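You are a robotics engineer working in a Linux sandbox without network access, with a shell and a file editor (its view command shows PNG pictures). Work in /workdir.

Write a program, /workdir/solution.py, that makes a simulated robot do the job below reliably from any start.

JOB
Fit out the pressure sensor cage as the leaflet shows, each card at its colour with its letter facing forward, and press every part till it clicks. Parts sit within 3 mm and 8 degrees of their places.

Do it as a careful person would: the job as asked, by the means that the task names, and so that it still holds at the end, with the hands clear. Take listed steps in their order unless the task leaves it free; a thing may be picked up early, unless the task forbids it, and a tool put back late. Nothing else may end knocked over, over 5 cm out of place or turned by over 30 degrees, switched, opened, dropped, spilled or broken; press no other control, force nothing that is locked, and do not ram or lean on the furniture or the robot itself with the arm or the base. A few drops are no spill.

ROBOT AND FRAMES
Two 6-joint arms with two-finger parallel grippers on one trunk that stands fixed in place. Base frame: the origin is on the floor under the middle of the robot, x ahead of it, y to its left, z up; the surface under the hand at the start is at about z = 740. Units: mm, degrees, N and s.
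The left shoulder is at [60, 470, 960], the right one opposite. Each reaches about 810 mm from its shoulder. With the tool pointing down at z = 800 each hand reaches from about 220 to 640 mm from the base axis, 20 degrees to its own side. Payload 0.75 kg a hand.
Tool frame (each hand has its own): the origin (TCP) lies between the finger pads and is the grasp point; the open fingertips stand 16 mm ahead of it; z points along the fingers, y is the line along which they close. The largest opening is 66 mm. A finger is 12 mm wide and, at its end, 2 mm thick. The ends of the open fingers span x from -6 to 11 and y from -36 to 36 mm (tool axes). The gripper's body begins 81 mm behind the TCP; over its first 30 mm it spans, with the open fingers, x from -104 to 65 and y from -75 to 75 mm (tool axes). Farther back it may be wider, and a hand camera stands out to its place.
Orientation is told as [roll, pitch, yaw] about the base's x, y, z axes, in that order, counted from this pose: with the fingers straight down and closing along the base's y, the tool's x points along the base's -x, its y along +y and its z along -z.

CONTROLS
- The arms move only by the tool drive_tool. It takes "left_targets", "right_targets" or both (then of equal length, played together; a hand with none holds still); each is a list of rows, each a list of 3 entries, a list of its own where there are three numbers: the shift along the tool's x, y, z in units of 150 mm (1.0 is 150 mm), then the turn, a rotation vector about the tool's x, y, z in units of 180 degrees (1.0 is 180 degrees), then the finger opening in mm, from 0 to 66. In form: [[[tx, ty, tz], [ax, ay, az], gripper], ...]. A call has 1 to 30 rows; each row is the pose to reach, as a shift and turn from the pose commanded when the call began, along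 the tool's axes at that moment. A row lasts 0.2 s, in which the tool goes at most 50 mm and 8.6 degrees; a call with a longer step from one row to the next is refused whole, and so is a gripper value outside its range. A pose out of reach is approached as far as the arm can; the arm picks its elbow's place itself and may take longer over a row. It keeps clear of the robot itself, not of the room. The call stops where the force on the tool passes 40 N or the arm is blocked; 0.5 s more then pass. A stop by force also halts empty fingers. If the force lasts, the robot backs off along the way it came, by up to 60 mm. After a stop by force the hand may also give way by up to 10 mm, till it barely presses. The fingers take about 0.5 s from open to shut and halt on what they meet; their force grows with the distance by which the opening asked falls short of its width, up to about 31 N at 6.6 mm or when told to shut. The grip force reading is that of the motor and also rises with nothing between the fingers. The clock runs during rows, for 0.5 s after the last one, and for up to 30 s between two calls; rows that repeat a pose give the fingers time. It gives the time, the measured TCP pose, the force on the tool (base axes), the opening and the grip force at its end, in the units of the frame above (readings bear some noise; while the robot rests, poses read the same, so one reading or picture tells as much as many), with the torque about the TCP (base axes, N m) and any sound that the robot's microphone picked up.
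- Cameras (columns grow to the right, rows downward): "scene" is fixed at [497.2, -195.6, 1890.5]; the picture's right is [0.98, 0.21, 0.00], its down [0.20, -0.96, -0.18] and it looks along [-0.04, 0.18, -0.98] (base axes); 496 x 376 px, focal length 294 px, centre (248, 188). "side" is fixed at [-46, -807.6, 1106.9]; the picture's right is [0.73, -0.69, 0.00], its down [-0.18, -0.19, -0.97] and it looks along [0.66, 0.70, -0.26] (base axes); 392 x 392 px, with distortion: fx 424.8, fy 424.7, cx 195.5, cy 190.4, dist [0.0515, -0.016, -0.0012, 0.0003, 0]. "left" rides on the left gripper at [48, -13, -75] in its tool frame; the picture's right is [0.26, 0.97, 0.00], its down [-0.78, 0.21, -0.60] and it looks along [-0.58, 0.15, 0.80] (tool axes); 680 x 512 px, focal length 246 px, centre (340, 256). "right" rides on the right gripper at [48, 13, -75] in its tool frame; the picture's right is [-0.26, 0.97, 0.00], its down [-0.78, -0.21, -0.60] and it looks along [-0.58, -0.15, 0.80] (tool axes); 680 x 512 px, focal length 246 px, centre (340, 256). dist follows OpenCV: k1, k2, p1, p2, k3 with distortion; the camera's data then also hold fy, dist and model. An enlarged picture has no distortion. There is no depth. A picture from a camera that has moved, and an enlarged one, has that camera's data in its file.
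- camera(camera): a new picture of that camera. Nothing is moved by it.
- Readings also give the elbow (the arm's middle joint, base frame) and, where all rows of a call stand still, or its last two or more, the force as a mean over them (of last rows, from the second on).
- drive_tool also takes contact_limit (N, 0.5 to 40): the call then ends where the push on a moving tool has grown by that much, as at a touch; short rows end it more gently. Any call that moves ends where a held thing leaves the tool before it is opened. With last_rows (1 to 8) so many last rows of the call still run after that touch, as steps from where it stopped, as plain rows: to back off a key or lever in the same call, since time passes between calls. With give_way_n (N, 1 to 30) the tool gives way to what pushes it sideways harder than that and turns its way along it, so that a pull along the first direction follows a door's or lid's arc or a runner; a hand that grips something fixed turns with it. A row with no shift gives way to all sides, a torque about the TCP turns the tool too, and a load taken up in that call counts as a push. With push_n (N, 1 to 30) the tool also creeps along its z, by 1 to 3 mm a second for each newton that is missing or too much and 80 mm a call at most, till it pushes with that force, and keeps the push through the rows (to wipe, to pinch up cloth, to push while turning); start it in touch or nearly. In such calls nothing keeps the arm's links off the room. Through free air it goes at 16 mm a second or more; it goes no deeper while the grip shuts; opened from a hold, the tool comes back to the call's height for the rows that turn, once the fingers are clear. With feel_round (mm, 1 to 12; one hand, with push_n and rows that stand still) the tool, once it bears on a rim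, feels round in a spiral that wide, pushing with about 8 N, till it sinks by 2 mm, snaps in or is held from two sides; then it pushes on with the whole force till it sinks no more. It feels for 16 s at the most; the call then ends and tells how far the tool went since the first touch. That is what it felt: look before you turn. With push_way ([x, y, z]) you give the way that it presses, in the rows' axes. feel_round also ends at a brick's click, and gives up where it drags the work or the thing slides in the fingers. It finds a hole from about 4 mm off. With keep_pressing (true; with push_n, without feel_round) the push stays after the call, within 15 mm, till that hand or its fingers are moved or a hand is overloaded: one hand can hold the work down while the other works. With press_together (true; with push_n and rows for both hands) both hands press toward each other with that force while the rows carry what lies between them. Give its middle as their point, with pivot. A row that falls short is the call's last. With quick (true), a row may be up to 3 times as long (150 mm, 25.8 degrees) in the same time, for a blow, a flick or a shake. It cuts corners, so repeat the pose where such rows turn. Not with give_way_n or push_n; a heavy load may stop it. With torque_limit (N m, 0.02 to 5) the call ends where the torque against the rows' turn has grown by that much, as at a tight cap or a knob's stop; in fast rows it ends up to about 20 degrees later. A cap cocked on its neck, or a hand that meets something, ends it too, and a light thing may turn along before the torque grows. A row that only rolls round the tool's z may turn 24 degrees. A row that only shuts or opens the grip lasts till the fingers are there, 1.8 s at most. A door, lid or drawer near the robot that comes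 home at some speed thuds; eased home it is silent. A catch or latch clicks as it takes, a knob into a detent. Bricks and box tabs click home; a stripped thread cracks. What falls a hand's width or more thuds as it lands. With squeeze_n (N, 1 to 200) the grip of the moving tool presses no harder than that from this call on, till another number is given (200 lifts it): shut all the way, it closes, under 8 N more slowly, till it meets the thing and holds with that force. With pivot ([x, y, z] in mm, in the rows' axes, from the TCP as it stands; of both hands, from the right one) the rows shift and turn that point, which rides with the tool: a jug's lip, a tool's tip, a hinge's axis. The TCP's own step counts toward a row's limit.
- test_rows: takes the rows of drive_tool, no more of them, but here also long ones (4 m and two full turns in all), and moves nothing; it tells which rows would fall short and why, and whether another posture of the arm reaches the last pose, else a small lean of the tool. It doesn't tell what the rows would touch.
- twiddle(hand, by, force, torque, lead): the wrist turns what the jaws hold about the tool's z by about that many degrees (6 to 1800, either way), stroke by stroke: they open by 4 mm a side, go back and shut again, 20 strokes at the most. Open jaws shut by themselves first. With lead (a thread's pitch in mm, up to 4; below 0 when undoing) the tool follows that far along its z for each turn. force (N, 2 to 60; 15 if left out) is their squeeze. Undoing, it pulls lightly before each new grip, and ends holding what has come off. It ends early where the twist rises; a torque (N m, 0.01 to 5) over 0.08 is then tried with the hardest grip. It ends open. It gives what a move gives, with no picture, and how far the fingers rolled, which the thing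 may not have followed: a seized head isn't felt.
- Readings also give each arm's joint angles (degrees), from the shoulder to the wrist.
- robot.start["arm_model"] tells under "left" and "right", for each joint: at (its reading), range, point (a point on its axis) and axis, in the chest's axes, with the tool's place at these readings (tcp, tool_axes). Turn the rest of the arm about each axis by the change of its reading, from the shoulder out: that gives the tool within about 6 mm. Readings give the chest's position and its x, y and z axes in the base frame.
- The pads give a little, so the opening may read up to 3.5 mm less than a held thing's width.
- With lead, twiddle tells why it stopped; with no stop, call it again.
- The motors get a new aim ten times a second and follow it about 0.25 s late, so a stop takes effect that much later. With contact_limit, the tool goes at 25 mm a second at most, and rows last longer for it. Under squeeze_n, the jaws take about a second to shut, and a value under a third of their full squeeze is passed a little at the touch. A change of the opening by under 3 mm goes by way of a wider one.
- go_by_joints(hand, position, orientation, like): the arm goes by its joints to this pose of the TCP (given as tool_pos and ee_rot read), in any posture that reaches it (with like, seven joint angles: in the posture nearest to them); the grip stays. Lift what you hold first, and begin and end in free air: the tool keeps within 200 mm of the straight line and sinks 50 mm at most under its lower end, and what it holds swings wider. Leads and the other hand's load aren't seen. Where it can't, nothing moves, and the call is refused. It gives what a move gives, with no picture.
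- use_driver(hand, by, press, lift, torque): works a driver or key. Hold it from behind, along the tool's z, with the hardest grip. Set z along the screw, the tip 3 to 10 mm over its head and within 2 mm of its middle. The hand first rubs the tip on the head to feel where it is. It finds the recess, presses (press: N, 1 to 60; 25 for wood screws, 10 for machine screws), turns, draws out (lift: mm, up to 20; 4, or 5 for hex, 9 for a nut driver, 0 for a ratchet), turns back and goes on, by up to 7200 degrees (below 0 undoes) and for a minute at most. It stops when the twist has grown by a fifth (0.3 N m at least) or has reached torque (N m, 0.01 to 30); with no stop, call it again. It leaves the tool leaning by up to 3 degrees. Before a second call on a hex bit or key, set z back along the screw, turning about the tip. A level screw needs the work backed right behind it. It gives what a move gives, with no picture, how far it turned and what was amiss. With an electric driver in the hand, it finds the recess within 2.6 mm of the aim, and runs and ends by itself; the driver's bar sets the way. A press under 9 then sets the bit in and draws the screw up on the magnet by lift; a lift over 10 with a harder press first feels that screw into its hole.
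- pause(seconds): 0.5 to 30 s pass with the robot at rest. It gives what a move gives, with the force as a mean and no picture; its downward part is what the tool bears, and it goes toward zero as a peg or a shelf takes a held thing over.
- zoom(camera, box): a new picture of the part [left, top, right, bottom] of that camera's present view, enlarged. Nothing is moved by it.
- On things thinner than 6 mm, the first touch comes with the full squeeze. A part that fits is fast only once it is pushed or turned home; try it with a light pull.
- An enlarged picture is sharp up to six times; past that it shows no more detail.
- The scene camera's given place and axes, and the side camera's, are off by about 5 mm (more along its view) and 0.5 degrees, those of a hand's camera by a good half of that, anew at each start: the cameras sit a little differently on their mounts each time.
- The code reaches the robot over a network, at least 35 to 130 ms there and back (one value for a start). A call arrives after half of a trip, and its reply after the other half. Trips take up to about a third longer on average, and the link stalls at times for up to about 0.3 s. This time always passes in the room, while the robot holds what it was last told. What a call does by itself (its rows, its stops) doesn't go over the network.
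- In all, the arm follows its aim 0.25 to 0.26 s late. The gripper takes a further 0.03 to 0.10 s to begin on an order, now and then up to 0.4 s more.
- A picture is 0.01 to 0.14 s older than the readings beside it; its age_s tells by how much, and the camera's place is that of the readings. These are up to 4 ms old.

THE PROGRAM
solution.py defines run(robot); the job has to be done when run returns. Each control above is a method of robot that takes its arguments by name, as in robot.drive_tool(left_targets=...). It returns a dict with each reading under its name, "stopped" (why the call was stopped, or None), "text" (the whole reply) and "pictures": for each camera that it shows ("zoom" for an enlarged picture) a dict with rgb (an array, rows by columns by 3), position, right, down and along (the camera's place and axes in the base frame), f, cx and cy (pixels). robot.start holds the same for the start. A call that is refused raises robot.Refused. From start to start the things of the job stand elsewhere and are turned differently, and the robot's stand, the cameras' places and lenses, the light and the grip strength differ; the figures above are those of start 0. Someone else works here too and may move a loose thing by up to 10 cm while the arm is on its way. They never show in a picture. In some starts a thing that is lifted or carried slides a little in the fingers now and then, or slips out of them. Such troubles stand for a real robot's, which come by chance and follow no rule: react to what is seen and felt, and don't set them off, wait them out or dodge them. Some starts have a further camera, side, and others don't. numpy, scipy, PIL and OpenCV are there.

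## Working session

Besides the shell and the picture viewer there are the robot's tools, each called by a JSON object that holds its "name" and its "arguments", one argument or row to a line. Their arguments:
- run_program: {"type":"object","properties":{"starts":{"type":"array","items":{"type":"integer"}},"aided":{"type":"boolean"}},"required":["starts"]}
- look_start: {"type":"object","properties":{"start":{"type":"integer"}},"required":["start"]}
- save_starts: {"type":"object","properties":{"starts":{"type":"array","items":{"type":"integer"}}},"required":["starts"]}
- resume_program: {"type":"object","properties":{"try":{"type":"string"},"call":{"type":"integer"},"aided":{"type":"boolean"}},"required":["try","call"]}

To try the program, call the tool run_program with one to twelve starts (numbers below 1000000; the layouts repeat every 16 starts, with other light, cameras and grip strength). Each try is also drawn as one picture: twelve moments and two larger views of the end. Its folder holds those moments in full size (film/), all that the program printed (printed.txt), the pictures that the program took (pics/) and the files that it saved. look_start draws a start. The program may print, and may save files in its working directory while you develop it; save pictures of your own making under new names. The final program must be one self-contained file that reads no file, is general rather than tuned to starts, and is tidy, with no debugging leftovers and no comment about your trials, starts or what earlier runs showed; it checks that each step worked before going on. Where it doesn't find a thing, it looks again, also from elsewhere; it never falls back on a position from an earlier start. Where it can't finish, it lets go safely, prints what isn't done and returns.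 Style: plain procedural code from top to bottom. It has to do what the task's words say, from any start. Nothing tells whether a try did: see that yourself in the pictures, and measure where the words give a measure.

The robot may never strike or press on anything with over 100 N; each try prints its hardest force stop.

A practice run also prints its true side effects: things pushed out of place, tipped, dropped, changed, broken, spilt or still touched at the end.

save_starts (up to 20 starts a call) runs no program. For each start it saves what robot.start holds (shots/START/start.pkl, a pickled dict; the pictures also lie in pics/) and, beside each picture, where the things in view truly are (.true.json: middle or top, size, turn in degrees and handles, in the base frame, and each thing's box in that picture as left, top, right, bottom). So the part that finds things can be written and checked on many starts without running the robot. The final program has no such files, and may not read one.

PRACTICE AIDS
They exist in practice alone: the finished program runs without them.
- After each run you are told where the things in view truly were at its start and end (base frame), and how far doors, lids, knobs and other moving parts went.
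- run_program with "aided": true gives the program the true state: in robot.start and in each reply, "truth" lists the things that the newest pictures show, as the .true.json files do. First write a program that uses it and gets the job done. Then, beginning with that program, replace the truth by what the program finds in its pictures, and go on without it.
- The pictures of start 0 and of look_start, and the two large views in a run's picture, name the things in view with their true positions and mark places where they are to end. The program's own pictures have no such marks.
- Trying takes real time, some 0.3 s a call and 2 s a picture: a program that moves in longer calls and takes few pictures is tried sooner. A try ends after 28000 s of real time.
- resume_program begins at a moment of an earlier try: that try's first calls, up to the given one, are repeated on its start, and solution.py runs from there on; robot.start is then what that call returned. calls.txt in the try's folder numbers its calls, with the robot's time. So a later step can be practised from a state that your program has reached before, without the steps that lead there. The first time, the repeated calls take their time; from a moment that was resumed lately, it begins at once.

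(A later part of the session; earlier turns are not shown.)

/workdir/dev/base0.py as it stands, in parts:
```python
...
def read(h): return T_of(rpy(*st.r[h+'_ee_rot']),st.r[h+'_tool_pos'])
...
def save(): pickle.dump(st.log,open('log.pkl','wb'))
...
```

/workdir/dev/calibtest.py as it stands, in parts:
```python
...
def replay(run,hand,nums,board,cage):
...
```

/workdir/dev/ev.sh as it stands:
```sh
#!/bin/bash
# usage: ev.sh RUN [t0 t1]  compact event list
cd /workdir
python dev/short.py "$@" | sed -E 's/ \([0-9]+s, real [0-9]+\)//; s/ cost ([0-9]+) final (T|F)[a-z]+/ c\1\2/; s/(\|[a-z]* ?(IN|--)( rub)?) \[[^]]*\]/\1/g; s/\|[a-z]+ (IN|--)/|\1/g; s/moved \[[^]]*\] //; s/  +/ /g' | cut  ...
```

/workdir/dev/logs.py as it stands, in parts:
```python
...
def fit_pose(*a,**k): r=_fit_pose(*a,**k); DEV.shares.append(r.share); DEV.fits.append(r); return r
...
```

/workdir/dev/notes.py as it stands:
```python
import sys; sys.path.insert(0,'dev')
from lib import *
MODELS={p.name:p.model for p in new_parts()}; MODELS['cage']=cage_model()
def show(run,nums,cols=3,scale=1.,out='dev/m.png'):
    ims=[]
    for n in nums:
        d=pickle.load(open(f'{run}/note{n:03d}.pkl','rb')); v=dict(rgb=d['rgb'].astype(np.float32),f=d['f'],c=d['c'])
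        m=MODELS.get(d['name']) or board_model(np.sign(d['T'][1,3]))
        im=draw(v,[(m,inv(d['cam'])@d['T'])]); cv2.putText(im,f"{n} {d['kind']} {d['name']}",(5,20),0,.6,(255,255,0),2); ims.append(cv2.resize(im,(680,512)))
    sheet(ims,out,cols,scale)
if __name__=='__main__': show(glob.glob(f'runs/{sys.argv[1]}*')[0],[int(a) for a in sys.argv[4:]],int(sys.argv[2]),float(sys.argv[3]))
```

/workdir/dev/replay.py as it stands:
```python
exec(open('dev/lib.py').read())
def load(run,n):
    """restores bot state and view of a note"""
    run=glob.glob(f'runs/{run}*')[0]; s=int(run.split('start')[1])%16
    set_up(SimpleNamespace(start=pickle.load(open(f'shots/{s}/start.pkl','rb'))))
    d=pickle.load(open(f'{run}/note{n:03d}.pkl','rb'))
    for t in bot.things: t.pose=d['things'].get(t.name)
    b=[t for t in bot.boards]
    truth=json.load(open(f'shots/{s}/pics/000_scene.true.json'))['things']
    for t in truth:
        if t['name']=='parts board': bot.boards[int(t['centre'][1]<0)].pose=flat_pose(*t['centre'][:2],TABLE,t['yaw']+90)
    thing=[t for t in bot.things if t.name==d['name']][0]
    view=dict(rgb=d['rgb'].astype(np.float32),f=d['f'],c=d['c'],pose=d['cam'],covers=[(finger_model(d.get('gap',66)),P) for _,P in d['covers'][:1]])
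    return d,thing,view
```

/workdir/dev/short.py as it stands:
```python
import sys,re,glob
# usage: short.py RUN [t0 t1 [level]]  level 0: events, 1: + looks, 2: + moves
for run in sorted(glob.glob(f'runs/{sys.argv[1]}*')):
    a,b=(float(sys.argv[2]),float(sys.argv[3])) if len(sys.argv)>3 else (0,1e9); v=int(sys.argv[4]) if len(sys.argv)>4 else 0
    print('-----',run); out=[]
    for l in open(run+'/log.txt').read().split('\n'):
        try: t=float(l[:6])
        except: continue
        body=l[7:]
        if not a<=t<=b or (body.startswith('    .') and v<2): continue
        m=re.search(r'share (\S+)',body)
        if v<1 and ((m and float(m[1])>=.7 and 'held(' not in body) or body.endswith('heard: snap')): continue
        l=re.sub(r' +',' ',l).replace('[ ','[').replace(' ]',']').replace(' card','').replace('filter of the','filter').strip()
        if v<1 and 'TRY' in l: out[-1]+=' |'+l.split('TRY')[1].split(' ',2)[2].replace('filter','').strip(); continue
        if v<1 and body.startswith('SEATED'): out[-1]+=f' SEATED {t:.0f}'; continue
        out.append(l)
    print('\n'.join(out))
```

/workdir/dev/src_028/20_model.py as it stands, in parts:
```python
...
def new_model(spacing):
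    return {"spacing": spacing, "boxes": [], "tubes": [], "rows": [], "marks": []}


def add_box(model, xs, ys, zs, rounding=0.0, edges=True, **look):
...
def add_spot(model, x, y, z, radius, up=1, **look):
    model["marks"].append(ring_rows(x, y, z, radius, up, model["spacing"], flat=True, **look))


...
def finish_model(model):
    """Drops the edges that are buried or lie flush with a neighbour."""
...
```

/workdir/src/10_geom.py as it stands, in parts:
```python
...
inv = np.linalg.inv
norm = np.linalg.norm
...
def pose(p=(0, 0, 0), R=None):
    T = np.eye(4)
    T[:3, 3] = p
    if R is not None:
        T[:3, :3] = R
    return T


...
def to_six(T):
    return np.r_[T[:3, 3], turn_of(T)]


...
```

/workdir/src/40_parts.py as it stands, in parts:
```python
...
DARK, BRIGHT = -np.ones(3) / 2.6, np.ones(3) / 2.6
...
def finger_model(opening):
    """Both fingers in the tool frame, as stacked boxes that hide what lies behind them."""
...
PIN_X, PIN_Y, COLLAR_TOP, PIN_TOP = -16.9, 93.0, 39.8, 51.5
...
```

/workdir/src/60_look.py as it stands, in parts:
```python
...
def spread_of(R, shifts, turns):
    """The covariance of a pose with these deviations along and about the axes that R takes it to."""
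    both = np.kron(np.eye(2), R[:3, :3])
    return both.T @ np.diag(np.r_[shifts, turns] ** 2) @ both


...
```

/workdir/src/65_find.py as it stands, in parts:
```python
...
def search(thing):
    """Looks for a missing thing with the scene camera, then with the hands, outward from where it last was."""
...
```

{"name": "run_program", "arguments": {
  "starts": [80,81,82,83,84,85,86,87,92,95]
}}

```text
start 80: the program ran to its end; ended at 947 s after 506 calls; force stops 0; side effects: none; picture: runs/032_start80/film.png
truly, at the start (base frame, mm): sensor cage middle [584.0, 54.0, 766.0], turned -94.0 degrees; red sensor card middle [590.0, 413.0, 785.0], turned -90.0 degrees; yellow sensor card middle [590.0, 313.0, 785.0], turned -90.0 degrees; green sensor card middle [589.0, 463.0, 785.0], turned -90.0 degrees; blue sensor card middle [590.0, 363.0, 785.0], turned -90.0 degrees; black controller card middle [590.0, 261.0, 781.0], turned -90.0 degrees; lock bar middle [570.0, -440.0, 757.0], turned -12.0 degrees; line filter middle [401.0, -106.0, 757.0], turned 124.0 degrees; line filter middle [637.0, -343.0, 765.0], turned 154.0 degrees; line filter middle [475.0, -286.0, 765.0], turned -78.0 degrees; line filter middle [486.0, -244.0, 765.0], turned -40.0 degrees; terminal block middle [396.0, -316.0, 758.0], turned -170.0 degrees; fuse carrier middle [414.0, -57.0, 757.0], turned -111.0 degrees; parts board middle [578.0, -250.0, 753.0], turned -90.0 degrees
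truly, at the end (base frame, mm): sensor cage middle [584.0, 52.0, 766.0], turned -87.0 degrees; red sensor card middle [586.0, 123.0, 791.0], turned -88.0 degrees; yellow sensor card middle [587.0, 90.0, 791.0], turned -87.0 degrees; green sensor card middle [589.0, 57.0, 791.0], turned -87.0 degrees; blue sensor card middle [590.0, 24.0, 791.0], turned -88.0 degrees; black controller card middle [635.0, 209.0, 758.0], turned 90.0 degrees; lock bar middle [570.0, -440.0, 757.0], turned -12.0 degrees; line filter middle [313.0, -305.0, 757.0], turned 126.0 degrees; line filter middle [637.0, -343.0, 765.0], turned 154.0 degrees; line filter middle [475.0, -286.0, 765.0], turned -78.0 degrees; line filter middle [486.0, -244.0, 765.0], turned -40.0 degrees; terminal block middle [396.0, -316.0, 758.0], turned -170.0 degrees; fuse carrier middle [337.0, -255.0, 757.0], turned -107.0 degrees
Trouble: the black card slipped.
Trouble: there is no way to take the black card.
Trouble: there is no way to take the black card.
Trouble: there is no way to take the black card.
Trouble: there is no way to take the black card.
Trouble: there is no way to take the black card.
Trouble: there is no way to take the black card.
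Trouble: there is no way to take the black card.
Trouble: there is no way to take the black card.
Trouble: there is no way to take the black card.
Trouble: there is no way to take the black card.
Trouble: there is no way to take the black card.
Not done: the black card is not fitted; the lock bar is not fitted; the filter of the red card is not fitted; the filter of the yellow card is not fitted; the filter of the green card is not fitted; the filter of the blue card is not fitted; the terminal block is not fitted; the fuse carrier is not fitted.

start 81: the program ran to its end; ended at 764 s after 568 calls; force stops 0; side effects: none; picture: runs/032_start81/film.png
truly, at the start (base frame, mm): sensor cage middle [585.0, -42.0, 766.0], turned -92.0 degrees; red sensor card middle [590.0, 317.0, 785.0], turned -89.0 degrees; yellow sensor card middle [592.0, 217.0, 785.0], turned -89.0 degrees; green sensor card middle [589.0, 367.0, 785.0], turned -89.0 degrees; blue sensor card middle [591.0, 267.0, 785.0], turned -89.0 degrees; black controller card middle [593.0, 165.0, 781.0], turned -89.0 degrees; lock bar middle [694.0, -410.0, 765.0], turned 105.0 degrees; line filter middle [482.0, -151.0, 757.0], turned -51.0 degrees; line filter middle [432.0, -296.0, 757.0], turned 179.0 degrees; line filter middle [355.0, -236.0, 757.0], turned -174.0 degrees; line filter middle [516.0, -528.0, 757.0], turned -25.0 degrees; terminal block middle [486.0, -330.0, 766.0], turned 169.0 degrees; fuse carrier middle [616.0, -297.0, 765.0], turned -31.0 degrees; parts board middle [578.0, -350.0, 753.0], turned -90.0 degrees; parts board middle [581.0, 267.0, 750.0], turned -89.0 degrees
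truly, at the end (base frame, mm): sensor cage middle [590.0, -49.0, 766.0], turned -92.0 degrees; red sensor card middle [598.0, 20.0, 791.0], turned -92.0 degrees; yellow sensor card middle [596.0, -13.0, 791.0], turned -92.0 degrees; green sensor card middle [595.0, -46.0, 791.0], turned -92.0 degrees; blue sensor card middle [594.0, -79.0, 791.0], turned -92.0 degrees; black controller card middle [592.0, -115.0, 787.0], turned -92.0 degrees; lock bar middle [571.0, -49.0, 798.0], turned 88.0 degrees; line filter middle [607.0, -46.0, 837.0], turned -15.0 degrees; line filter middle [608.0, -13.0, 837.0], turned -137.0 degrees; line filter middle [610.0, 20.0, 837.0], turned -151.0 degrees; line filter middle [606.0, -79.0, 837.0], turned 51.0 degrees; terminal block middle [599.0, 70.0, 772.0], turned -92.0 degrees; fuse carrier middle [591.0, -169.0, 773.0], turned 69.0 degrees
All parts are fitted and have clicked.

start 82: the program ran to its end; ended at 1169 s after 733 calls; force stops 0; side effects: none; picture: runs/032_start82/film.png
truly, at the start (base frame, mm): sensor cage middle [583.0, -39.0, 766.0], turned -91.0 degrees; red sensor card middle [587.0, 314.0, 785.0], turned -87.0 degrees; yellow sensor card middle [592.0, 214.0, 785.0], turned -87.0 degrees; green sensor card middle [584.0, 364.0, 785.0], turned -87.0 degrees; blue sensor card middle [589.0, 264.0, 785.0], turned -87.0 degrees; black controller card middle [685.0, 164.0, 781.0], turned 11.0 degrees; lock bar middle [747.0, -362.0, 762.0], turned -52.0 degrees; line filter middle [400.0, -74.0, 757.0], turned -91.0 degrees; line filter middle [468.0, -326.0, 765.0], turned -89.0 degrees; line filter middle [354.0, -245.0, 757.0], turned 1.0 degrees; line filter middle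 [669.0, -518.0, 750.0], turned 1.0 degrees; terminal block middle [396.0, -1.0, 758.0], turned -77.0 degrees; fuse carrier middle [390.0, -248.0, 749.0], turned -91.0 degrees; parts board middle [578.0, -350.0, 753.0], turned -90.0 degrees
truly, at the end (base frame, mm): sensor cage middle [580.0, -57.0, 766.0], turned -91.0 degrees; red sensor card middle [587.0, 12.0, 791.0], turned -91.0 degrees; yellow sensor card middle [586.0, -20.0, 791.0], turned -91.0 degrees; green sensor card middle [586.0, -53.0, 791.0], turned -91.0 degrees; blue sensor card middle [585.0, -86.0, 791.0], turned -90.0 degrees; black controller card middle [585.0, -123.0, 787.0], turned -91.0 degrees; lock bar middle [562.0, -57.0, 798.0], turned -91.0 degrees; line filter middle [598.0, -21.0, 837.0], turned -70.0 degrees; line filter middle [597.0, -86.0, 837.0], turned -45.0 degrees; line filter middle [598.0, 11.0, 837.0], turned 47.0 degrees; line filter middle [598.0, -54.0, 837.0], turned 126.0 degrees; terminal block middle [587.0, 63.0, 772.0], turned -91.0 degrees; fuse carrier middle [446.0, -223.0, 750.0], turned 162.0 degrees
Trouble: the fuse carrier is not where it was.
Trouble: there is no way to take the fuse carrier.
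Trouble: there is no way to take the fuse carrier.
Trouble: there is no way to take the fuse carrier.
Trouble: there is no way to take the fuse carrier.
Trouble: there is no way to take the fuse carrier.
Trouble: there is no way to take the fuse carrier.
Trouble: there is no way to take the fuse carrier.
Trouble: there is no way to take the fuse carrier.
Trouble: there is no way to take the fuse carrier.
Trouble: there is no way to take the fuse carrier.
Trouble: there is no way to take the fuse carrier.
Not done: the fuse carrier is not fitted.

start 83: the program ran to its end; ended at 734 s after 502 calls; force stops 0; side effects: none; picture: runs/032_start83/film.png
truly, at the start (base frame, mm): sensor cage middle [580.0, 55.0, 766.0], turned -86.0 degrees; red sensor card middle [579.0, 427.0, 785.0], turned -88.0 degrees; yellow sensor card middle [584.0, 327.0, 785.0], turned -88.0 degrees; green sensor card middle [577.0, 477.0, 785.0], turned -88.0 degrees; blue sensor card middle [581.0, 377.0, 785.0], turned -88.0 degrees; black controller card middle [586.0, 275.0, 781.0], turned -88.0 degrees; lock bar middle [548.0, -246.0, 765.0], turned -92.0 degrees; line filter middle [462.0, -194.0, 765.0], turned -9.0 degrees; line filter middle [480.0, -245.0, 765.0], turned -76.0 degrees; line filter middle [518.0, -412.0, 750.0], turned -169.0 degrees; line filter middle [733.0, -199.0, 757.0], turned 143.0 degrees; terminal block middle [469.0, -366.0, 766.0], turned 103.0 degrees; fuse carrier middle [696.0, -352.0, 765.0], turned 31.0 degrees; parts board middle [578.0, -250.0, 753.0], turned -90.0 degrees; parts board middle [571.0, 376.0, 750.0], turned -88.0 degrees
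truly, at the end (base frame, mm): sensor cage middle [582.0, 61.0, 766.0], turned -86.0 degrees; red sensor card middle [583.0, 131.0, 791.0], turned -87.0 degrees; yellow sensor card middle [585.0, 98.0, 791.0], turned -86.0 degrees; green sensor card middle [588.0, 65.0, 791.0], turned -87.0 degrees; blue sensor card middle [590.0, 32.0, 791.0], turned -86.0 degrees; black controller card middle [591.0, -5.0, 788.0], turned -87.0 degrees; lock bar middle [564.0, 60.0, 798.0], turned -86.0 degrees; line filter middle [602.0, 33.0, 837.0], turned 37.0 degrees; line filter middle [595.0, 131.0, 837.0], turned 152.0 degrees; line filter middle [600.0, 66.0, 837.0], turned 5.0 degrees; line filter middle [597.0, 98.0, 837.0], turned -161.0 degrees; terminal block middle [580.0, 181.0, 772.0], turned -86.0 degrees; fuse carrier middle [595.0, -59.0, 773.0], turned 108.0 degrees; parts board middle [571.0, 376.0, 750.0], turned -88.0 degrees
All parts are fitted and have clicked.

start 84: the program ran to its end; ended at 775 s after 587 calls; force stops 0; side effects: none; picture: runs/032_start84/film.png
truly, at the start (base frame, mm): sensor cage middle [583.0, 49.0, 766.0], turned -99.0 degrees; red sensor card middle [588.0, 420.0, 785.0], turned -90.0 degrees; yellow sensor card middle [588.0, 320.0, 785.0], turned -90.0 degrees; green sensor card middle [588.0, 470.0, 785.0], turned -90.0 degrees; blue sensor card middle [588.0, 370.0, 785.0], turned -90.0 degrees; black controller card middle [588.0, 268.0, 781.0], turned -90.0 degrees; lock bar middle [465.0, -332.0, 765.0], turned 167.0 degrees; line filter middle [531.0, -236.0, 765.0], turned -127.0 degrees; line filter middle [454.0, -48.0, 757.0], turned -118.0 degrees; line filter middle [621.0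, -166.0, 765.0], turned -165.0 degrees; line filter middle [615.0, -367.0, 765.0], turned -72.0 degrees; terminal block middle [616.0, -215.0, 766.0], turned 28.0 degrees; fuse carrier middle [460.0, -387.0, 757.0], turned 123.0 degrees
truly, at the end (base frame, mm): sensor cage middle [577.0, 41.0, 766.0], turned -87.0 degrees; red sensor card middle [579.0, 111.0, 791.0], turned -87.0 degrees; yellow sensor card middle [581.0, 77.0, 791.0], turned -87.0 degrees; green sensor card middle [583.0, 45.0, 791.0], turned -87.0 degrees; blue sensor card middle [584.0, 12.0, 791.0], turned -87.0 degrees; black controller card middle [586.0, -25.0, 787.0], turned -88.0 degrees; lock bar middle [559.0, 40.0, 798.0], turned -87.0 degrees; line filter middle [595.0, 46.0, 837.0], turned -84.0 degrees; line filter middle [596.0, 12.0, 837.0], turned -86.0 degrees; line filter middle [591.0, 111.0, 837.0], turned -168.0 degrees; line filter middle [593.0, 77.0, 837.0], turned -14.0 degrees; terminal block middle [577.0, 161.0, 772.0], turned 93.0 degrees; fuse carrier middle [589.0, -79.0, 773.0], turned -133.0 degrees
Trouble: the filter of the green card is not where it was.
All parts are fitted and have clicked.

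start 85: the program ran to its end; ended at 727 s after 480 calls; force stops 0; side effects: none; picture: runs/032_start85/film.png
truly, at the start (base frame, mm): sensor cage middle [585.0, -53.0, 766.0], turned -89.0 degrees; red sensor card middle [588.0, 320.0, 785.0], turned -90.0 degrees; yellow sensor card middle [588.0, 220.0, 785.0], turned -90.0 degrees; green sensor card middle [588.0, 370.0, 785.0], turned -90.0 degrees; blue sensor card middle [588.0, 270.0, 785.0], turned -90.0 degrees; black controller card middle [611.0, 167.0, 781.0], turned -93.0 degrees; lock bar middle [715.0, -412.0, 764.0], turned -26.0 degrees; line filter middle [428.0, -264.0, 757.0], turned -179.0 degrees; line filter middle [482.0, -241.0, 765.0], turned -149.0 degrees; line filter middle [489.0, -339.0, 765.0], turned 143.0 degrees; line filter middle [598.0, -532.0, 757.0], turned -175.0 degrees; terminal block middle [581.0, -361.0, 766.0], turned 169.0 degrees; fuse carrier middle [549.0, -466.0, 765.0], turned 141.0 degrees; parts board middle [585.0, -349.0, 753.0], turned -90.0 degrees
truly, at the end (base frame, mm): sensor cage middle [325.0, -37.0, 766.0], turned -94.0 degrees; red sensor card middle [335.0, 32.0, 791.0], turned -94.0 degrees; yellow sensor card middle [333.0, 0.0, 791.0], turned -94.0 degrees; green sensor card middle [331.0, -34.0, 791.0], turned -94.0 degrees; blue sensor card middle [329.0, -66.0, 791.0], turned -94.0 degrees; black controller card middle [326.0, -103.0, 787.0], turned -94.0 degrees; lock bar middle [262.0, -37.0, 761.0], turned 85.0 degrees; line filter middle [428.0, -264.0, 757.0], turned -179.0 degrees; line filter middle [482.0, -241.0, 765.0], turned -149.0 degrees; line filter middle [489.0, -339.0, 765.0],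 turned 143.0 degrees; line filter middle [598.0, -532.0, 757.0], turned -175.0 degrees; terminal block middle [581.0, -361.0, 766.0], turned 169.0 degrees; fuse carrier middle [549.0, -466.0, 765.0], turned 141.0 degrees
Trouble: the lock bar slipped.
Trouble: the lock bar has to be taken anew.
Trouble: the lock bar is not where it was.
Trouble: the lock bar is not where it was.
Trouble: the fingers missed the lock bar.
Trouble: there is no way to take the lock bar.
Trouble: there is no way to take the lock bar.
Trouble: there is no way to take the lock bar.
Trouble: there is no way to take the lock bar.
Trouble: there is no way to take the lock bar.
Trouble: there is no way to take the lock bar.
Trouble: the fingers did not get round the cage.
Trouble: the cage is not where it was.
Trouble: the cage is not where it was.
Trouble: the cage is not where it was.
Trouble: the cage is not where it was.
Not done: the lock bar is not fitted; the filter of the red card is not fitted; the filter of the yellow card is not fitted; the filter of the green card is not fitted; the filter of the blue card is not fitted; the terminal block is not fitted; the fuse carrier is not fitted; the cage is not back where it stood.

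start 86: the program ran to its end; ended at 745 s after 493 calls; force stops 0; side effects: none; picture: runs/032_start86/film.png
truly, at the start (base frame, mm): sensor cage middle [580.0, -49.0, 766.0], turned -92.0 degrees; red sensor card middle [588.0, 320.0, 785.0], turned -90.0 degrees; yellow sensor card middle [588.0, 220.0, 785.0], turned -90.0 degrees; green sensor card middle [588.0, 370.0, 785.0], turned -90.0 degrees; blue sensor card middle [588.0, 270.0, 785.0], turned -90.0 degrees; black controller card middle [576.0, 168.0, 781.0], turned -90.0 degrees; lock bar middle [565.0, -351.0, 765.0], turned 173.0 degrees; line filter middle [520.0, -241.0, 765.0], turned 35.0 degrees; line filter middle [514.0, -547.0, 757.0], turned -45.0 degrees; line filter middle [743.0, -331.0, 757.0], turned 141.0 degrees; line filter middle [346.0, -281.0, 757.0], turned 177.0 degrees; terminal block middle [466.0, -194.0, 748.0], turned 139.0 degrees; fuse carrier middle [385.0, -289.0, 749.0], turned -87.0 degrees; parts board middle [578.0, -350.0, 753.0], turned -90.0 degrees
truly, at the end (base frame, mm): sensor cage middle [583.0, -55.0, 766.0], turned -92.0 degrees; red sensor card middle [591.0, 15.0, 791.0], turned -92.0 degrees; yellow sensor card middle [590.0, -19.0, 791.0], turned -92.0 degrees; green sensor card middle [589.0, -51.0, 791.0], turned -92.0 degrees; blue sensor card middle [588.0, -85.0, 791.0], turned -92.0 degrees; black controller card middle [586.0, -121.0, 787.0], turned -92.0 degrees; lock bar middle [565.0, -54.0, 798.0], turned -92.0 degrees; line filter middle [603.0, 14.0, 837.0], turned 70.0 degrees; line filter middle [602.0, -19.0, 837.0], turned 37.0 degrees; line filter middle [601.0, -52.0, 837.0], turned -102.0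 degrees; line filter middle [600.0, -85.0, 837.0], turned -140.0 degrees; terminal block middle [593.0, 65.0, 772.0], turned -92.0 degrees; fuse carrier middle [584.0, -175.0, 773.0], turned 29.0 degrees
Trouble: there is no way to take the terminal block.
All parts are fitted and have clicked.

start 87: the program ran to its end; ended at 746 s after 501 calls; force stops 0; side effects: none; picture: runs/032_start87/film.png
truly, at the start (base frame, mm): sensor cage middle [581.0, -33.0, 766.0], turned -83.0 degrees; red sensor card middle [583.0, 330.0, 785.0], turned -91.0 degrees; yellow sensor card middle [581.0, 230.0, 785.0], turned -91.0 degrees; green sensor card middle [583.0, 380.0, 785.0], turned -91.0 degrees; blue sensor card middle [582.0, 280.0, 785.0], turned -91.0 degrees; black controller card middle [652.0, 191.0, 781.0], turned 88.0 degrees; lock bar middle [500.0, -341.0, 765.0], turned 178.0 degrees; line filter middle [599.0, -295.0, 765.0], turned 25.0 degrees; line filter middle [408.0, -386.0, 757.0], turned -137.0 degrees; line filter middle [603.0, -493.0, 757.0], turned -74.0 degrees; line filter middle [697.0, -502.0, 757.0], turned -59.0 degrees; terminal block middle [766.0, -337.0, 758.0], turned -60.0 degrees; fuse carrier middle [575.0, -245.0, 765.0], turned 159.0 degrees; parts board middle [578.0, -350.0, 753.0], turned -90.0 degrees
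truly, at the end (base frame, mm): sensor cage middle [576.0, -28.0, 766.0], turned -93.0 degrees; red sensor card middle [584.0, 41.0, 791.0], turned -93.0 degrees; yellow sensor card middle [583.0, 8.0, 791.0], turned -93.0 degrees; green sensor card middle [581.0, -24.0, 791.0], turned -92.0 degrees; blue sensor card middle [580.0, -58.0, 791.0], turned -93.0 degrees; black controller card middle [578.0, -94.0, 787.0], turned -93.0 degrees; lock bar middle [557.0, -27.0, 798.0], turned -92.0 degrees; line filter middle [596.0, 40.0, 837.0], turned 81.0 degrees; line filter middle [595.0, 6.0, 837.0], turned -86.0 degrees; line filter middle [592.0, -59.0, 837.0], turned 74.0 degrees; line filter middle [593.0, -25.0, 837.0], turned -21.0 degrees; terminal block middle [587.0, 91.0, 772.0], turned -92.0 degrees; fuse carrier middle [576.0, -148.0, 773.0], turned -122.0 degrees
All parts are fitted and have clicked.

start 92: the program ran to its end; ended at 784 s after 572 calls; force stops 0; side effects: none; picture: runs/032_start92/film.png
truly, at the start (base frame, mm): sensor cage middle [580.0, -59.0, 766.0], turned -85.0 degrees; red sensor card middle [588.0, 320.0, 785.0], turned -90.0 degrees; yellow sensor card middle [588.0, 220.0, 785.0], turned -90.0 degrees; green sensor card middle [588.0, 370.0, 785.0], turned -90.0 degrees; blue sensor card middle [588.0, 270.0, 785.0], turned -90.0 degrees; black controller card middle [588.0, 168.0, 781.0], turned -90.0 degrees; lock bar middle [484.0, -239.0, 765.0], turned -4.0 degrees; line filter middle [689.0, -129.0, 757.0], turned -82.0 degrees; line filter middle [400.0, -156.0, 757.0], turned 148.0 degrees; line filter middle [557.0, -514.0, 757.0], turned -150.0 degrees; line filter middle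 [490.0, -344.0, 765.0], turned 78.0 degrees; terminal block middle [778.0, -327.0, 758.0], turned 18.0 degrees; fuse carrier middle [608.0, -279.0, 765.0], turned -176.0 degrees
truly, at the end (base frame, mm): sensor cage middle [585.0, -56.0, 766.0], turned -92.0 degrees; red sensor card middle [593.0, 14.0, 791.0], turned -92.0 degrees; yellow sensor card middle [592.0, -19.0, 791.0], turned -92.0 degrees; green sensor card middle [591.0, -52.0, 791.0], turned -91.0 degrees; blue sensor card middle [590.0, -85.0, 791.0], turned -92.0 degrees; black controller card middle [588.0, -121.0, 787.0], turned -92.0 degrees; lock bar middle [567.0, -55.0, 798.0], turned 88.0 degrees; line filter middle [602.0, -85.0, 837.0], turned 25.0 degrees; line filter middle [605.0, 13.0, 837.0], turned -166.0 degrees; line filter middle [603.0, -53.0, 837.0], turned -85.0 degrees; line filter middle [604.0, -20.0, 837.0], turned 128.0 degrees; terminal block middle [594.0, 64.0, 772.0], turned 88.0 degrees; fuse carrier middle [586.0, -176.0, 774.0], turned -76.0 degrees
All parts are fitted and have clicked.

start 95: the program ran to its end; ended at 812 s after 604 calls; force stops 0; side effects: none; picture: runs/032_start95/film.png
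truly, at the start (base frame, mm): sensor cage middle [578.0, -40.0, 766.0], turned -90.0 degrees; red sensor card middle [588.0, 320.0, 785.0], turned -90.0 degrees; yellow sensor card middle [588.0, 220.0, 785.0], turned -90.0 degrees; green sensor card middle [588.0, 370.0, 785.0], turned -90.0 degrees; blue sensor card middle [588.0, 270.0, 785.0], turned -90.0 degrees; black controller card middle [588.0, 168.0, 781.0], turned -90.0 degrees; lock bar middle [753.0, -371.0, 762.0], turned 28.0 degrees; line filter middle [677.0, -177.0, 757.0], turned -145.0 degrees; line filter middle [476.0, -278.0, 765.0], turned -60.0 degrees; line filter middle [436.0, -445.0, 757.0], turned -167.0 degrees; line filter middle [572.0, -374.0, 765.0], turned -141.0 degrees; terminal block middle [614.0, -269.0, 766.0], turned -17.0 degrees; fuse carrier middle [545.0, -438.0, 765.0], turned 165.0 degrees; parts board middle [578.0, -350.0, 753.0], turned -90.0 degrees; parts board middle [578.0, 270.0, 750.0], turned -90.0 degrees
truly, at the end (base frame, mm): sensor cage middle [579.0, -47.0, 766.0], turned -92.0 degrees; red sensor card middle [588.0, 23.0, 791.0], turned -92.0 degrees; yellow sensor card middle [586.0, -10.0, 791.0], turned -92.0 degrees; green sensor card middle [585.0, -43.0, 791.0], turned -92.0 degrees; blue sensor card middle [584.0, -76.0, 791.0], turned -92.0 degrees; black controller card middle [583.0, -113.0, 787.0], turned -92.0 degrees; lock bar middle [561.0, -46.0, 798.0], turned 88.0 degrees; line filter middle [597.0, -44.0, 837.0], turned -37.0 degrees; line filter middle [600.0, 23.0, 837.0], turned -7.0 degrees; line filter middle [596.0, -77.0, 837.0], turned -102.0 degrees; line filter middle [598.0, -10.0, 837.0], turned -74.0 degrees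; terminal block middle [589.0, 73.0, 772.0], turned 88.0 degrees; fuse carrier middle [580.0, -167.0, 773.0], turned -83.0 degrees
Trouble: the yellow card slipped.
Trouble: the left hand was stopped on its way.
Trouble: the lock bar slipped.
All parts are fitted and have clicked.
```

```bash
cd /workdir; dev/ev.sh runs/032_start80 330 480 | tail -12; echo; dev/ev.sh runs/032_start82 690 900 | grep -v "^ *[0-9.]* *|" | head -24; echo; dev/ev.sh runs/032_start85 330 640 | head -50
```

```text
(no output)
```

```bash
cd /workdir && cat dev/short.py | head -20; dev/ev.sh 032_start80 330 480 | tail -12; echo; dev/ev.sh 032_start82 690 900 | head -24
```

```text
import sys,re,glob
# usage: short.py RUN [t0 t1 [level]]  level 0: events, 1: + looks, 2: + moves
for run in sorted(glob.glob(f'runs/{sys.argv[1]}*')):
    a,b=(float(sys.argv[2]),float(sys.argv[3])) if len(sys.argv)>3 else (0,1e9); v=int(sys.argv[4]) if len(sys.argv)>4 else 0
    print('-----',run); out=[]
    for l in open(run+'/log.txt').read().split('\n'):
        try: t=float(l[:6])
        except: continue
        body=l[7:]
        if not a<=t<=b or (body.startswith('    .') and v<2): continue
        m=re.search(r'share (\S+)',body)
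        if v<1 and ((m and float(m[1])>=.7 and 'held(' not in body) or body.endswith('heard: snap')): continue
        l=re.sub(r' +',' ',l).replace('[ ','[').replace(' ]',']').replace(' card','').replace('filter of the','filter').strip()
        if v<1 and 'TRY' in l: out[-1]+=' |'+l.split('TRY')[1].split(' ',2)[2].replace('filter','').strip(); continue
        if v<1 and body.startswith('SEATED'): out[-1]+=f' SEATED {t:.0f}'; continue
        out.append(l)
    print('\n'.join(out))
395.8 #55 FIND scene black :[629 216 753]
408.4 #56 inspect black share 0.38 at [621.4 220. 743.3] up 1.0
414.5 #57 inspect black share 0.64 at [628.4 248. 760.7] up 0.02
414.5 INSPECTED black (array([626., 216., 765.]), array([-0.01, 0.94, -0.34]))
414.5 == black None
414.5 TROUBLE there is no way to take the black
449.5 #60 FIND scene black :[628 216 753]
462.2 #61 inspect black share 0.30 at [621.5 238.4 740.2] up 1.0
468.2 #62 inspect black share 0.59 at [628.2 247.9 760.1] up 0.03
468.2 INSPECTED black (array([626., 216., 764.]), array([-0.01, 0.94, -0.34]))
468.2 == black None
468.2 TROUBLE there is no way to take the black

----- runs/032_start82Traceback (most recent call last):
  File "/workdir/dev/short.py", line 14, in <module>
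    if v<1 and 'TRY' in l: out[-1]+=' |'+l.split('TRY')[1].split(' ',2)[2].replace('filter','').strip(); continue
                           ~~~^^^^
IndexError: list index out of range
```

```bash
cd /workdir && sed -i "s/out=\[\]$/out=['']/" dev/short.py; dev/ev.sh 032_start80 270 380 | tail -12; dev/ev.sh 032_start82 690 900 | head -16;  dev/ev.sh 032_start85 330 640 | head -44; grep "inspect fuse" runs/032_start82/log.txt | tail -2 | cut -c1-60
```

```text
283.6 INSPECTED blue (array([596., 364., 785.]), array([0. , -0.01, 1.]))
283.6 == blue left c13T w 44 tilts 1 0 to [369. 13.] |IN rub SEATED 323
325.4 INSPECTED black (array([596., 262., 782.]), array([-0. , 0.02, 1.]))
325.4 == black left c17T w 26 tilts 5 5 to [367. -20.]
336.8 ! drive_tool stopped in row 8 (left hand): the held thing left the tool; the commanded pose is now the measured one
338.9 TROUBLE the black slipped
343.5 #50 FIND scene black :[629 216 753]
354.8 #51 inspect black share 0.35 at [633.2 248. 755.5] up -0.02
360.9 #52 inspect black share 0.64 at [629. 248. 760.2] up 0.02
360.9 INSPECTED black (array([626., 216., 764.]), array([-0.01, 0.94, -0.34]))
360.9 == black None
360.9 TROUBLE there is no way to take the black
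----- runs/032_start82
 |IN SEATED 700
705.9 INSPECTED terminal block (array([341., 301., 758.]), array([0., -0., 1.]))
705.9 == terminal block left c15T w 32 tilts 15 15 to [380. 91.] |IN SEATED 732
739.1 INSPECTED fuse carrier (array([396., -242., 748.]), array([-1. , 0. , -0.01]))
739.1 == fuse carrier right c52T w 19 tilts 40 49 to [350. -157.]
769.7 #113 look(0.00) fuse carrier share 0.00 at [380.8 -239.3 747.9] up -0.01
769.7 TROUBLE the fuse carrier is not where it was
775.4 #114 inspect fuse carrier share 0.00 at [422.1 -240.8 740.] up 1.0
780.5 #115 inspect fuse carrier share 0.00 at [387.5 -236.7 774.] up -1.0
780.5 #116 fallen fuse carrier share 0.16 at [426. -219.2 742.4] up 0.52
780.5 #117 fallen fuse carrier share 0.21 at [442.7 -231.9 756.5] up -0.24
780.5 INSPECTED fuse carrier None
789.2 #118 FIND scene fuse c:[453 -219 749]
793.9 INSPECTED fuse carrier (array([452., -218., 748.]), array([-1., 0., -0.]))
793.9 == fuse carrier None
----- runs/032_start85
 |IN rub SEATED 338
346.2 INSPECTED lock bar (array([732., -403., 760.]), array([-0.03, 0.05, 1.]))
346.2 == lock bar right c62F w 11.6 tilts 37 40 to [344. -298.]
368.1 #50 held(0.26) lock bar share 0.46 at [351.4 -297.4 771.] up 1.0
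379.9 INSPECTED lock bar (array([347., -303., 758.]), array([0.01, -0. , 1.]))
379.9 == lock bar right c6T w 25.4 tilts 10 10 to [319. -30.]
392.5 ! drive_tool heard: thud stopped in row 17 (right hand): the held thing left the tool; the commanded pose is now the measured one
396.5 TROUBLE the lock bar slipped
402.1 #54 FIND scene lock b:[339 -241 757]
407.7 INSPECTED lock bar (array([339., -241., 757.]), array([-0. , -0.01, 1.]))
407.7 == lock bar right c7T w 25.4 tilts 10 10 to [319. -30.]
430.7 #59 held(0.80) lock bar share 0.80 at [322.1 -30. 804.6] up 1.0 |IN rub
442.8 #61 held(0.77) lock bar share 0.78 at [319.3 -29.6 787.9] up 1.0
447.9 NOT SEATED lock bar
447.9 == lock bar right c9T w 25.4 tilts 12 11 to [317. -28.]
462.7 #65 held(0.65) lock bar share 0.77 at [317.3 -29. 843.6] up 0.96
462.7 TROUBLE the lock bar has to be taken anew
462.7 #67 held(0.73) lock bar share 0.77 at [317.2 -28.9 843.5] up 0.96
483.8 INSPECTED lock bar (array([331., -301., 758.]), array([0., -0., 1.]))
483.8 == lock bar right c6T w 25.4 tilts 10 11 to [316. -28.]
506.4 #71 held(0.79) lock bar share 0.80 at [320.8 -32.6 837.9] up 1.0 |IN
515.5 #75 held(0.75) lock bar share 0.76 at [320.3 -30.5 787.9] up 1.0
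534.3 THUMB lock bar 22 0
535.4 #79 look(0.36) lock bar share 0.56 at [315.5 -41.5 788.5] up 1.0
536.6 #80 look(0.37) lock bar share 0.53 at [314.1 -42. 788.8] up 1.0
536.6 TROUBLE the lock bar is not where it was
538.0 #81 look(0.39) lock bar share 0.54 at [314.5 -44.6 790.2] up 0.99
538.0 TROUBLE the lock bar is not where it was
538.0 NOT SEATED lock bar
545.1 INSPECTED lock bar (array([295., -40., 803.]), array([0.07, -0. , 1.]))
545.1 == lock bar right c7T w 25.4 tilts 6 11 to [315. -31.]
568.0 #86 look(0.62) lock bar share 0.65 at [286.6 -33.2 785.7] up 1.0
569.2 #87 look(0.68) lock bar share 0.68 at [286.6 -31.9 786.1] up 1.0
578.4 TROUBLE the fingers missed the lock bar
581.4 INSPECTED lock bar (array([294., -21., 746.]), array([-1. , -0. , -0.04]))
581.4 == lock bar None
581.4 TROUBLE there is no way to take the lock bar
592.4 #89 FIND scene lock b:[292 -37 747]
598.6 INSPECTED lock bar (array([292., -30., 748.]), array([-1. , -0.01, -0.06]))
598.6 == lock bar None
598.6 TROUBLE there is no way to take the lock bar
609.8 #91 FIND scene lock b:[292 -37 747]
615.9 INSPECTED lock bar (array([292., -32., 749.]), array([-1. , -0.01, -0.07]))
1079.5 #137 inspect fuse carrier share 0.86 moved [-0.9  1.5
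1113.0 #139 inspect fuse carrier share 0.86 moved [-0.5  1.2
```

```bash
cd /workdir && python dev/notes.py 032_start80 2 0.7 51 52 && cp dev/m.png dev/m1.png && python dev/notes.py 032_start82 2 0.7 137 139 && cp dev/m.png dev/m2.png && python dev/notes.py 032_start85 2 0.7 59 61 && python -c "
from PIL import Image
ims=[Image.open(f'/workdir/dev/{n}.png') for n in ('m1','m2','m')]
W=Image.new('RGB',(ims[0].width,sum(i.height for i in ims))); y=0
for i in ims: W.paste(i,(0,y)); y+=i.height
W.save('/workdir/dev/m.png')"; awk '$1>=420 && $1<=450' runs/032_start85/log.txt | grep -v RESYNC | cut -c1-175
```

```text
 420.6     . r move/take 3 [ 336.9 -239.2  791.8] F [ 0.3 -0.4 -3. ] w 25.0 
 428.5     . r move/travel 19 [322.2 -29.4 875. ] F [0.9 1.4 0.2] w 25.0  sag [ 0.6 -0.5 -0.1  0.3 -0.3 -0.8]
 428.5 #57 held lock bar share 0.83 moved [-1.1 -0.  -3.2 -0.7 -1.3  0. ] at [325.6 -29.4 841.5] up 1.0
 428.5 #58 look cage share 0.85 moved [-1.9  0.6  0.1 -0.6 -0.7 -0.1] at [338.4 -29.5 739.8] up 1.0
 430.7     . r move/travel 5 [319.1 -29.9 838.2] F [0.9 0.3 0.4] w 25.0  sag [ 0.7 -0.5 -0.3  0.4 -0.3 -0.6]
 430.7 #59 held(0.80) lock bar share 0.80 moved [-0.  -0.1 -0.   0.  -0.  -0. ] at [322.1 -30.  804.6] up 1.0
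 430.7 #60 look cage share 0.82 moved [-0.5 -0.   0.1 -0.1  0.1 -0.1] at [337.9 -29.5 739.9] up 1.0
 432.9     . r move/enter 1 [315.7 -28.1 825.1] F [-1.  -3.3  0.7] w 25.0 miss [-1.01  1.42  0.4   0.48]
 433.8     . r nudge/enter 1 [315.7 -26.5 826.9] F [ 0.1  0.5 -2.2] w 25.0 miss [0.4  2.31 2.15 0.32]
 434.6     . r nudge/enter 1 [317.3 -25.5 828. ] F [ 0.6  3.7 -1.9] w 25.0 miss [2.34 1.45 3.33 0.1 ]
 435.4     . r nudge/enter 1 [317.9 -27.  828.2] F [ 2.2  4.  -2. ] w 25.0 miss [1.19 0.07 3.44 0.04]
 436.2     . r dip/enter 1 [316.9 -28.  825.2] F [-1.1 -1.3  0.4] w 25.0 miss [-0.45  0.5   0.5  -0.11]
 437.0     . r dip/enter 1 [317.1 -27.4 825.1] F [ 0.2 -0.8 -0.1] w 25.0 miss [ 0.29  0.65  0.35 -0.08]
 440.0     . r rub/rub 12 [316.1 -29.1 821.6] F [-1.3 -0.5  3.1] w 25.0 miss [-1.76  0.76 -3.09 -0.51]
 440.8     . r dip/enter 1 [316.2 -29.1 821.7] F [-1.1 -0.9  5. ] w 25.0 miss [-1.71  0.67 -2.99 -0.51]
 440.8   TRY lock b IN rub [-1.7  0.7 -3. ]
 441.8     . r push/press_home 2 [316.5 -29.6 821.7] F [ 3.9  5.4 24.7] w 25.0 miss [-1.92  0.11 -2.99 -0.51]
 442.8     . r push/press_home 2 [315.5 -29.4 819.2] F [ 5.2  8.1 24.3] w 25.0 miss [-2.14  1.25 -5.49 -0.66]
 442.8 #61 held(0.77) lock bar share 0.78 moved [ 1.2 -0.1  2.2 -1.  -3.1  0. ] at [319.3 -29.6 787.9] up 1.0
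 442.8 #62 look cage share 0.77 moved [ 0.6 -0.2  0.3  0.   0.3  0. ] at [338.5 -29.7 740.2] up 1.0
 445.2     . r push/leave_in_seat 2 [314.5 -29.9 818.8] F [-0.3 -0.5  4.2] w 25.0 
 446.4     . r set_opening/let_go 2 [314.1 -30.3 817.5] F [0.1 0.8 1.3] w 39.1 
 447.9     . r move/back_off 4 [309.2 -32.9 862.6] F [-0.1  0.6 -1.7] w 39.1  sag [ 0.6 -0.9 -0.3  0.2 -0.6 -0.1]
 447.9 #63 look(0.68) lock bar share 0.88 moved [-2.8 -5.2  6.7  1.7 -1.4 -1.3] at [318.4 -33.8 786.6] up 1.0
 447.9 NOT SEATED lock bar
 447.9 == lock bar right cost 9 final True w 25.4 tilts 12 11 to [317. -28.] (5s, real 788)
```

View /workdir/dev/m.png

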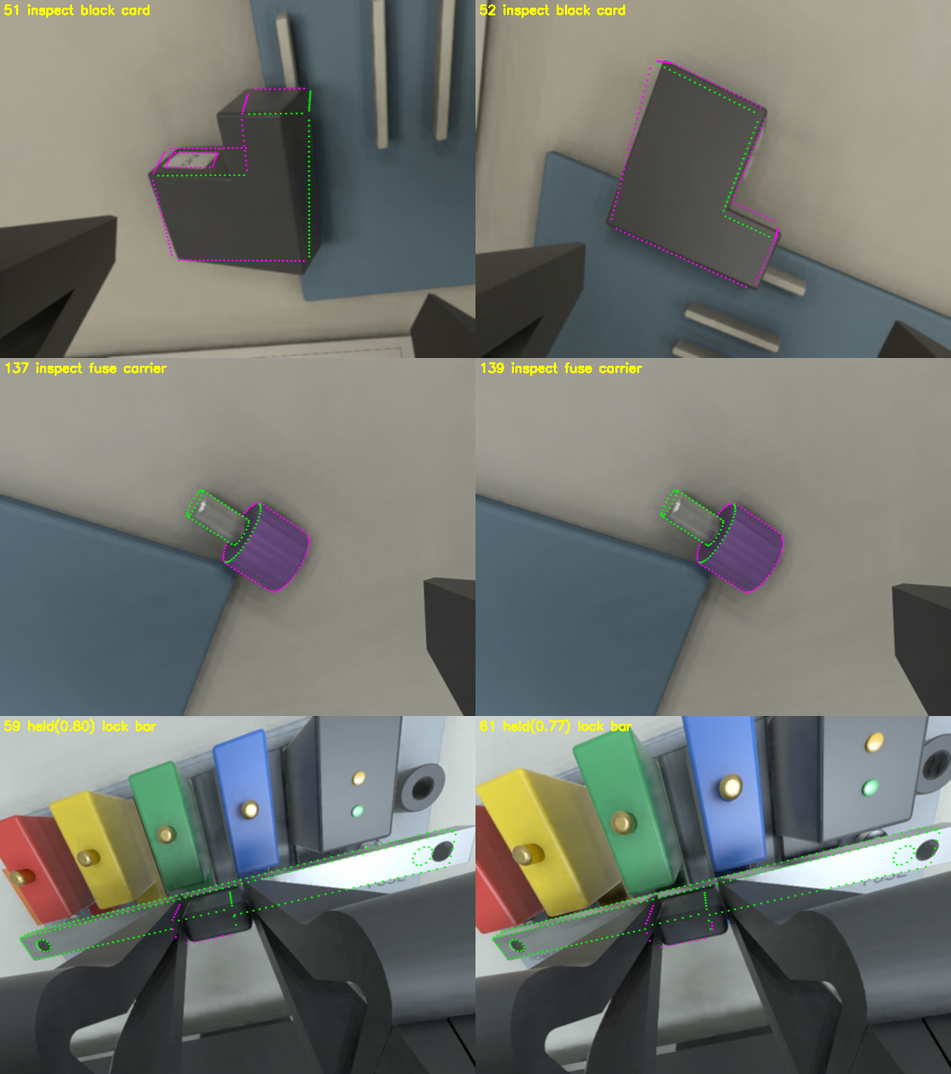

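```bash
cd /workdir && cat > dev/bartest.py <<'EOF'
exec(open('dev/replay.py').read())
import re
def cases():
    for f in sorted(glob.glob('runs/0[23][0-9]*/log.txt')):
        run=f.split('/')[1]
        if int(run[:3])<26: continue
        L=open(f).read().split('\n'); w=25
        for i,l in enumerate(L):
            m=re.search(r' w ([\d.]+)',l)
            if m and '    .' in l: w=float(m[1])
            m=re.search(r'#(\d+) held\S* lock bar share (\S+)',l)
            if m:
                nxt=[x for x in L[i+1:i+40] if 'TRY' in x or 'held' in x or 'TROUBLE' in x][:1]
                yield run,int(m[1]),float(m[2]),w,('IN' if ' IN ' in nxt[0] else '--') if nxt and 'TRY' in nxt[0] else '  '
def heavy(k):
    model = new_model(3.0)
    add_box(model, (-7, 7), (-104, 104), (0, 8.2))
    add_box(model, (-5.8, 5.8), (-12.7, 12.7), (7.2, 33.5), rounding=2.3, hue=DARK, weight=2.0)
    for side in (-1, 1):
        add_spot(model, 0, side * PIN_Y, 8.25, 3.65, weight=k)
    model=finish_model(model); r=model['rows']; r[np.abs(r[:,1])>103.9,16]*=k
    return model
if __name__=='__main__':
  M=heavy(5)
  for run,n,share,w,res in cases():
    d=pickle.load(open(f'runs/{run}/note{n:03d}.pkl','rb'))
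    view=dict(rgb=d['rgb'].astype(np.float32),f=d['f'],c=d['c'],pose=d['cam'],covers=[(finger_model(round(w)),d['covers'][0][1])])
    tool=d['cam']@d['covers'][0][1]; hold=inv(tool)@d['was']; mount=inv(d['covers'][0][1]); fits=[]
    for x,z in product((-3,0,3),(-6,-3,0,3,6)):
        g=pose((x,0,z))@hold; prior=inv(mount)@g
        fits.append(fit_pose(view,M,prior,prior,spread_of(g,(3,.7,3),(1.5,5,1.5)),4,view['covers']))
    b=max(fits,key=lambda f:f.share); e=to_six(inv(d['T'])@d['cam']@b.pose); e0=to_six(inv(d['cam']@fits[7].pose)@d['cam']@b.pose)
    if norm(e)>.7 or res=='--': print(run,n,res,f'{share:.2f} first {fits[7].share:.2f} best {b.share:.2f}',e.round(1),round(norm(e0),1))
EOF
OMP_NUM_THREADS=1 python dev/bartest.py | cut -c1-120
```

```text
026_start48 71 -- 0.88 first 0.92 best 0.94 [-0.  -0.1  0.3  0.2 -0.1  0.1] 0.2
026_start48 75 -- 0.91 first 0.91 best 0.94 [-0.  -0.6  0.4  0.6 -0.2  0.1] 0.8
026_start48 79 -- 0.90 first 0.93 best 0.94 [-0.  -0.   0.3  0.2 -0.1  0. ] 0.3
026_start50 66 -- 0.90 first 0.93 best 0.93 [-0.  -0.1  0.3  0.2 -0.2  0. ] 0.0
026_start54 60 -- 0.91 first 0.91 best 0.95 [-0.   0.1  0.2  0.  -0.1  0. ] 0.2
027_start49 54 -- 0.91 first 0.95 best 0.95 [ 0.1  0.  -0.  -0.   0.  -0. ] 0.1
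027_start52 54 -- 0.91 first 0.94 best 0.95 [ 0.   0.2  0.3 -0.3  0.1  0.1] 0.3
027_start53 52    0.80 first 0.69 best 0.92 [ 0.5 -1.5  3.8 -1.4 -0.   0.2] 4.4
027_start55 59 -- 0.95 first 0.96 best 0.96 [-0.   0.   0.1 -0.   0.1  0. ] 0.0
028_start56 101 -- 0.89 first 0.92 best 0.93 [-0.  -0.3  0.3  0.4 -0.1  0.1] 0.1
028_start56 105 -- 0.92 first 0.93 best 0.94 [-0.  -0.1  0.2  0.2 -0.1  0. ] 0.2
028_start56 109 -- 0.89 first 0.89 best 0.95 [-0.  -0.   0.3  0.2 -0.2  0. ] 0.4
028_start56 113 -- 0.89 first 0.90 best 0.91 [ 0.  -0.3  0.1  0.2  0.   0. ] 0.0
028_start56 117 -- 0.89 first 0.94 best 0.94 [-0.  -0.4  0.4  0.5 -0.2  0.1] 0.1
028_start56 119    0.93 first 0.90 best 0.91 [-0.  -0.4  0.5  0.6 -0.2  0.1] 0.5
028_start59 67    0.90 first 0.68 best 0.92 [ 0.4 -2.5  4.4 -1.2  0.7  0.1] 4.3
028_start59 71    0.82 first 0.69 best 0.96 [-0.7 -1.9  3.4 -0.6 -1.3 -0.1] 5.4
028_start59 73    0.83 first 0.72 best 0.93 [-0.7 -1.5  3.5 -1.  -1.4 -0.2] 4.6
028_start59 75 IN 0.83 first 0.69 best 0.91 [-0.8 -1.8  3.8 -0.9 -1.5 -0.2] 4.6
028_start59 168    0.84 first 0.67 best 0.90 [-0.8 -0.8  3.6 -1.5 -1.7 -0.4] 5.3
028_start59 170    0.85 first 0.73 best 0.89 [-0.8 -0.8  3.6 -1.5 -1.6 -0.4] 4.6
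028_start59 172 IN 0.81 first 0.68 best 0.86 [-0.8 -0.9  3.9 -1.4 -1.8 -0.4] 4.6
030_start75 64 -- 0.87 first 0.93 best 0.93 [-0.  -0.1  0.3  0.2 -0.4  0. ] 0.0
030_start76 58 -- 0.90 first 0.91 best 0.93 [-0.   0.1  0.3  0.1 -0.2  0. ] 0.3
030_start78 52    0.84 first 0.68 best 0.95 [-0.6  0.3  0.8  0.4 -0.4  0.4] 4.8
031_start90 71 -- 0.87 first 0.95 best 0.95 [ 0.   0.1  0.  -0.  -0.  -0.1] 0.0
032_start81 90    0.90 first 0.91 best 0.92 [-0.  -0.6  0.4  0.6 -0.2  0.1] 0.9
032_start81 92 -- 0.90 first 0.91 best 0.94 [-0.  -0.2  0.3  0.3 -0.1  0.1] 0.4
032_start85 50    0.46 first 0.28 best 0.36 [ 0.5 -1.2 -8.8  1.7  0.2 -0. ] 6.9
032_start85 59 IN 0.80 first 0.72 best 0.83 [-1.   1.9  4.4  1.6 -2.3  0.4] 5.6
032_start85 65    0.77 first 0.65 best 0.66 [-2.7 -0.   1.5  0.7 18.4  0.2] 0.1
032_start85 73 IN 0.81 first 0.73 best 0.80 [-1.1  1.8  5.   1.9 -2.5  0.5] 6.3
032_start85 75    0.76 first 0.68 best 0.69 [-0.1  0.6  0.9  0.2 -0.6  0.1] 1.3
032_start86 50    0.93 first 0.93 best 0.95 [-0.1 -0.6  0.4  0.6 -0.3  0.1] 0.7
032_start92 58 -- 0.92 first 0.93 best 0.93 [-0.  -0.   0.3  0.2 -0.2  0. ] 0.3
032_start95 56    0.86 first 0.87 best 0.87 [-0.  -0.7 -0.1  0.1 -0.3 -0. ] 0.7
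```

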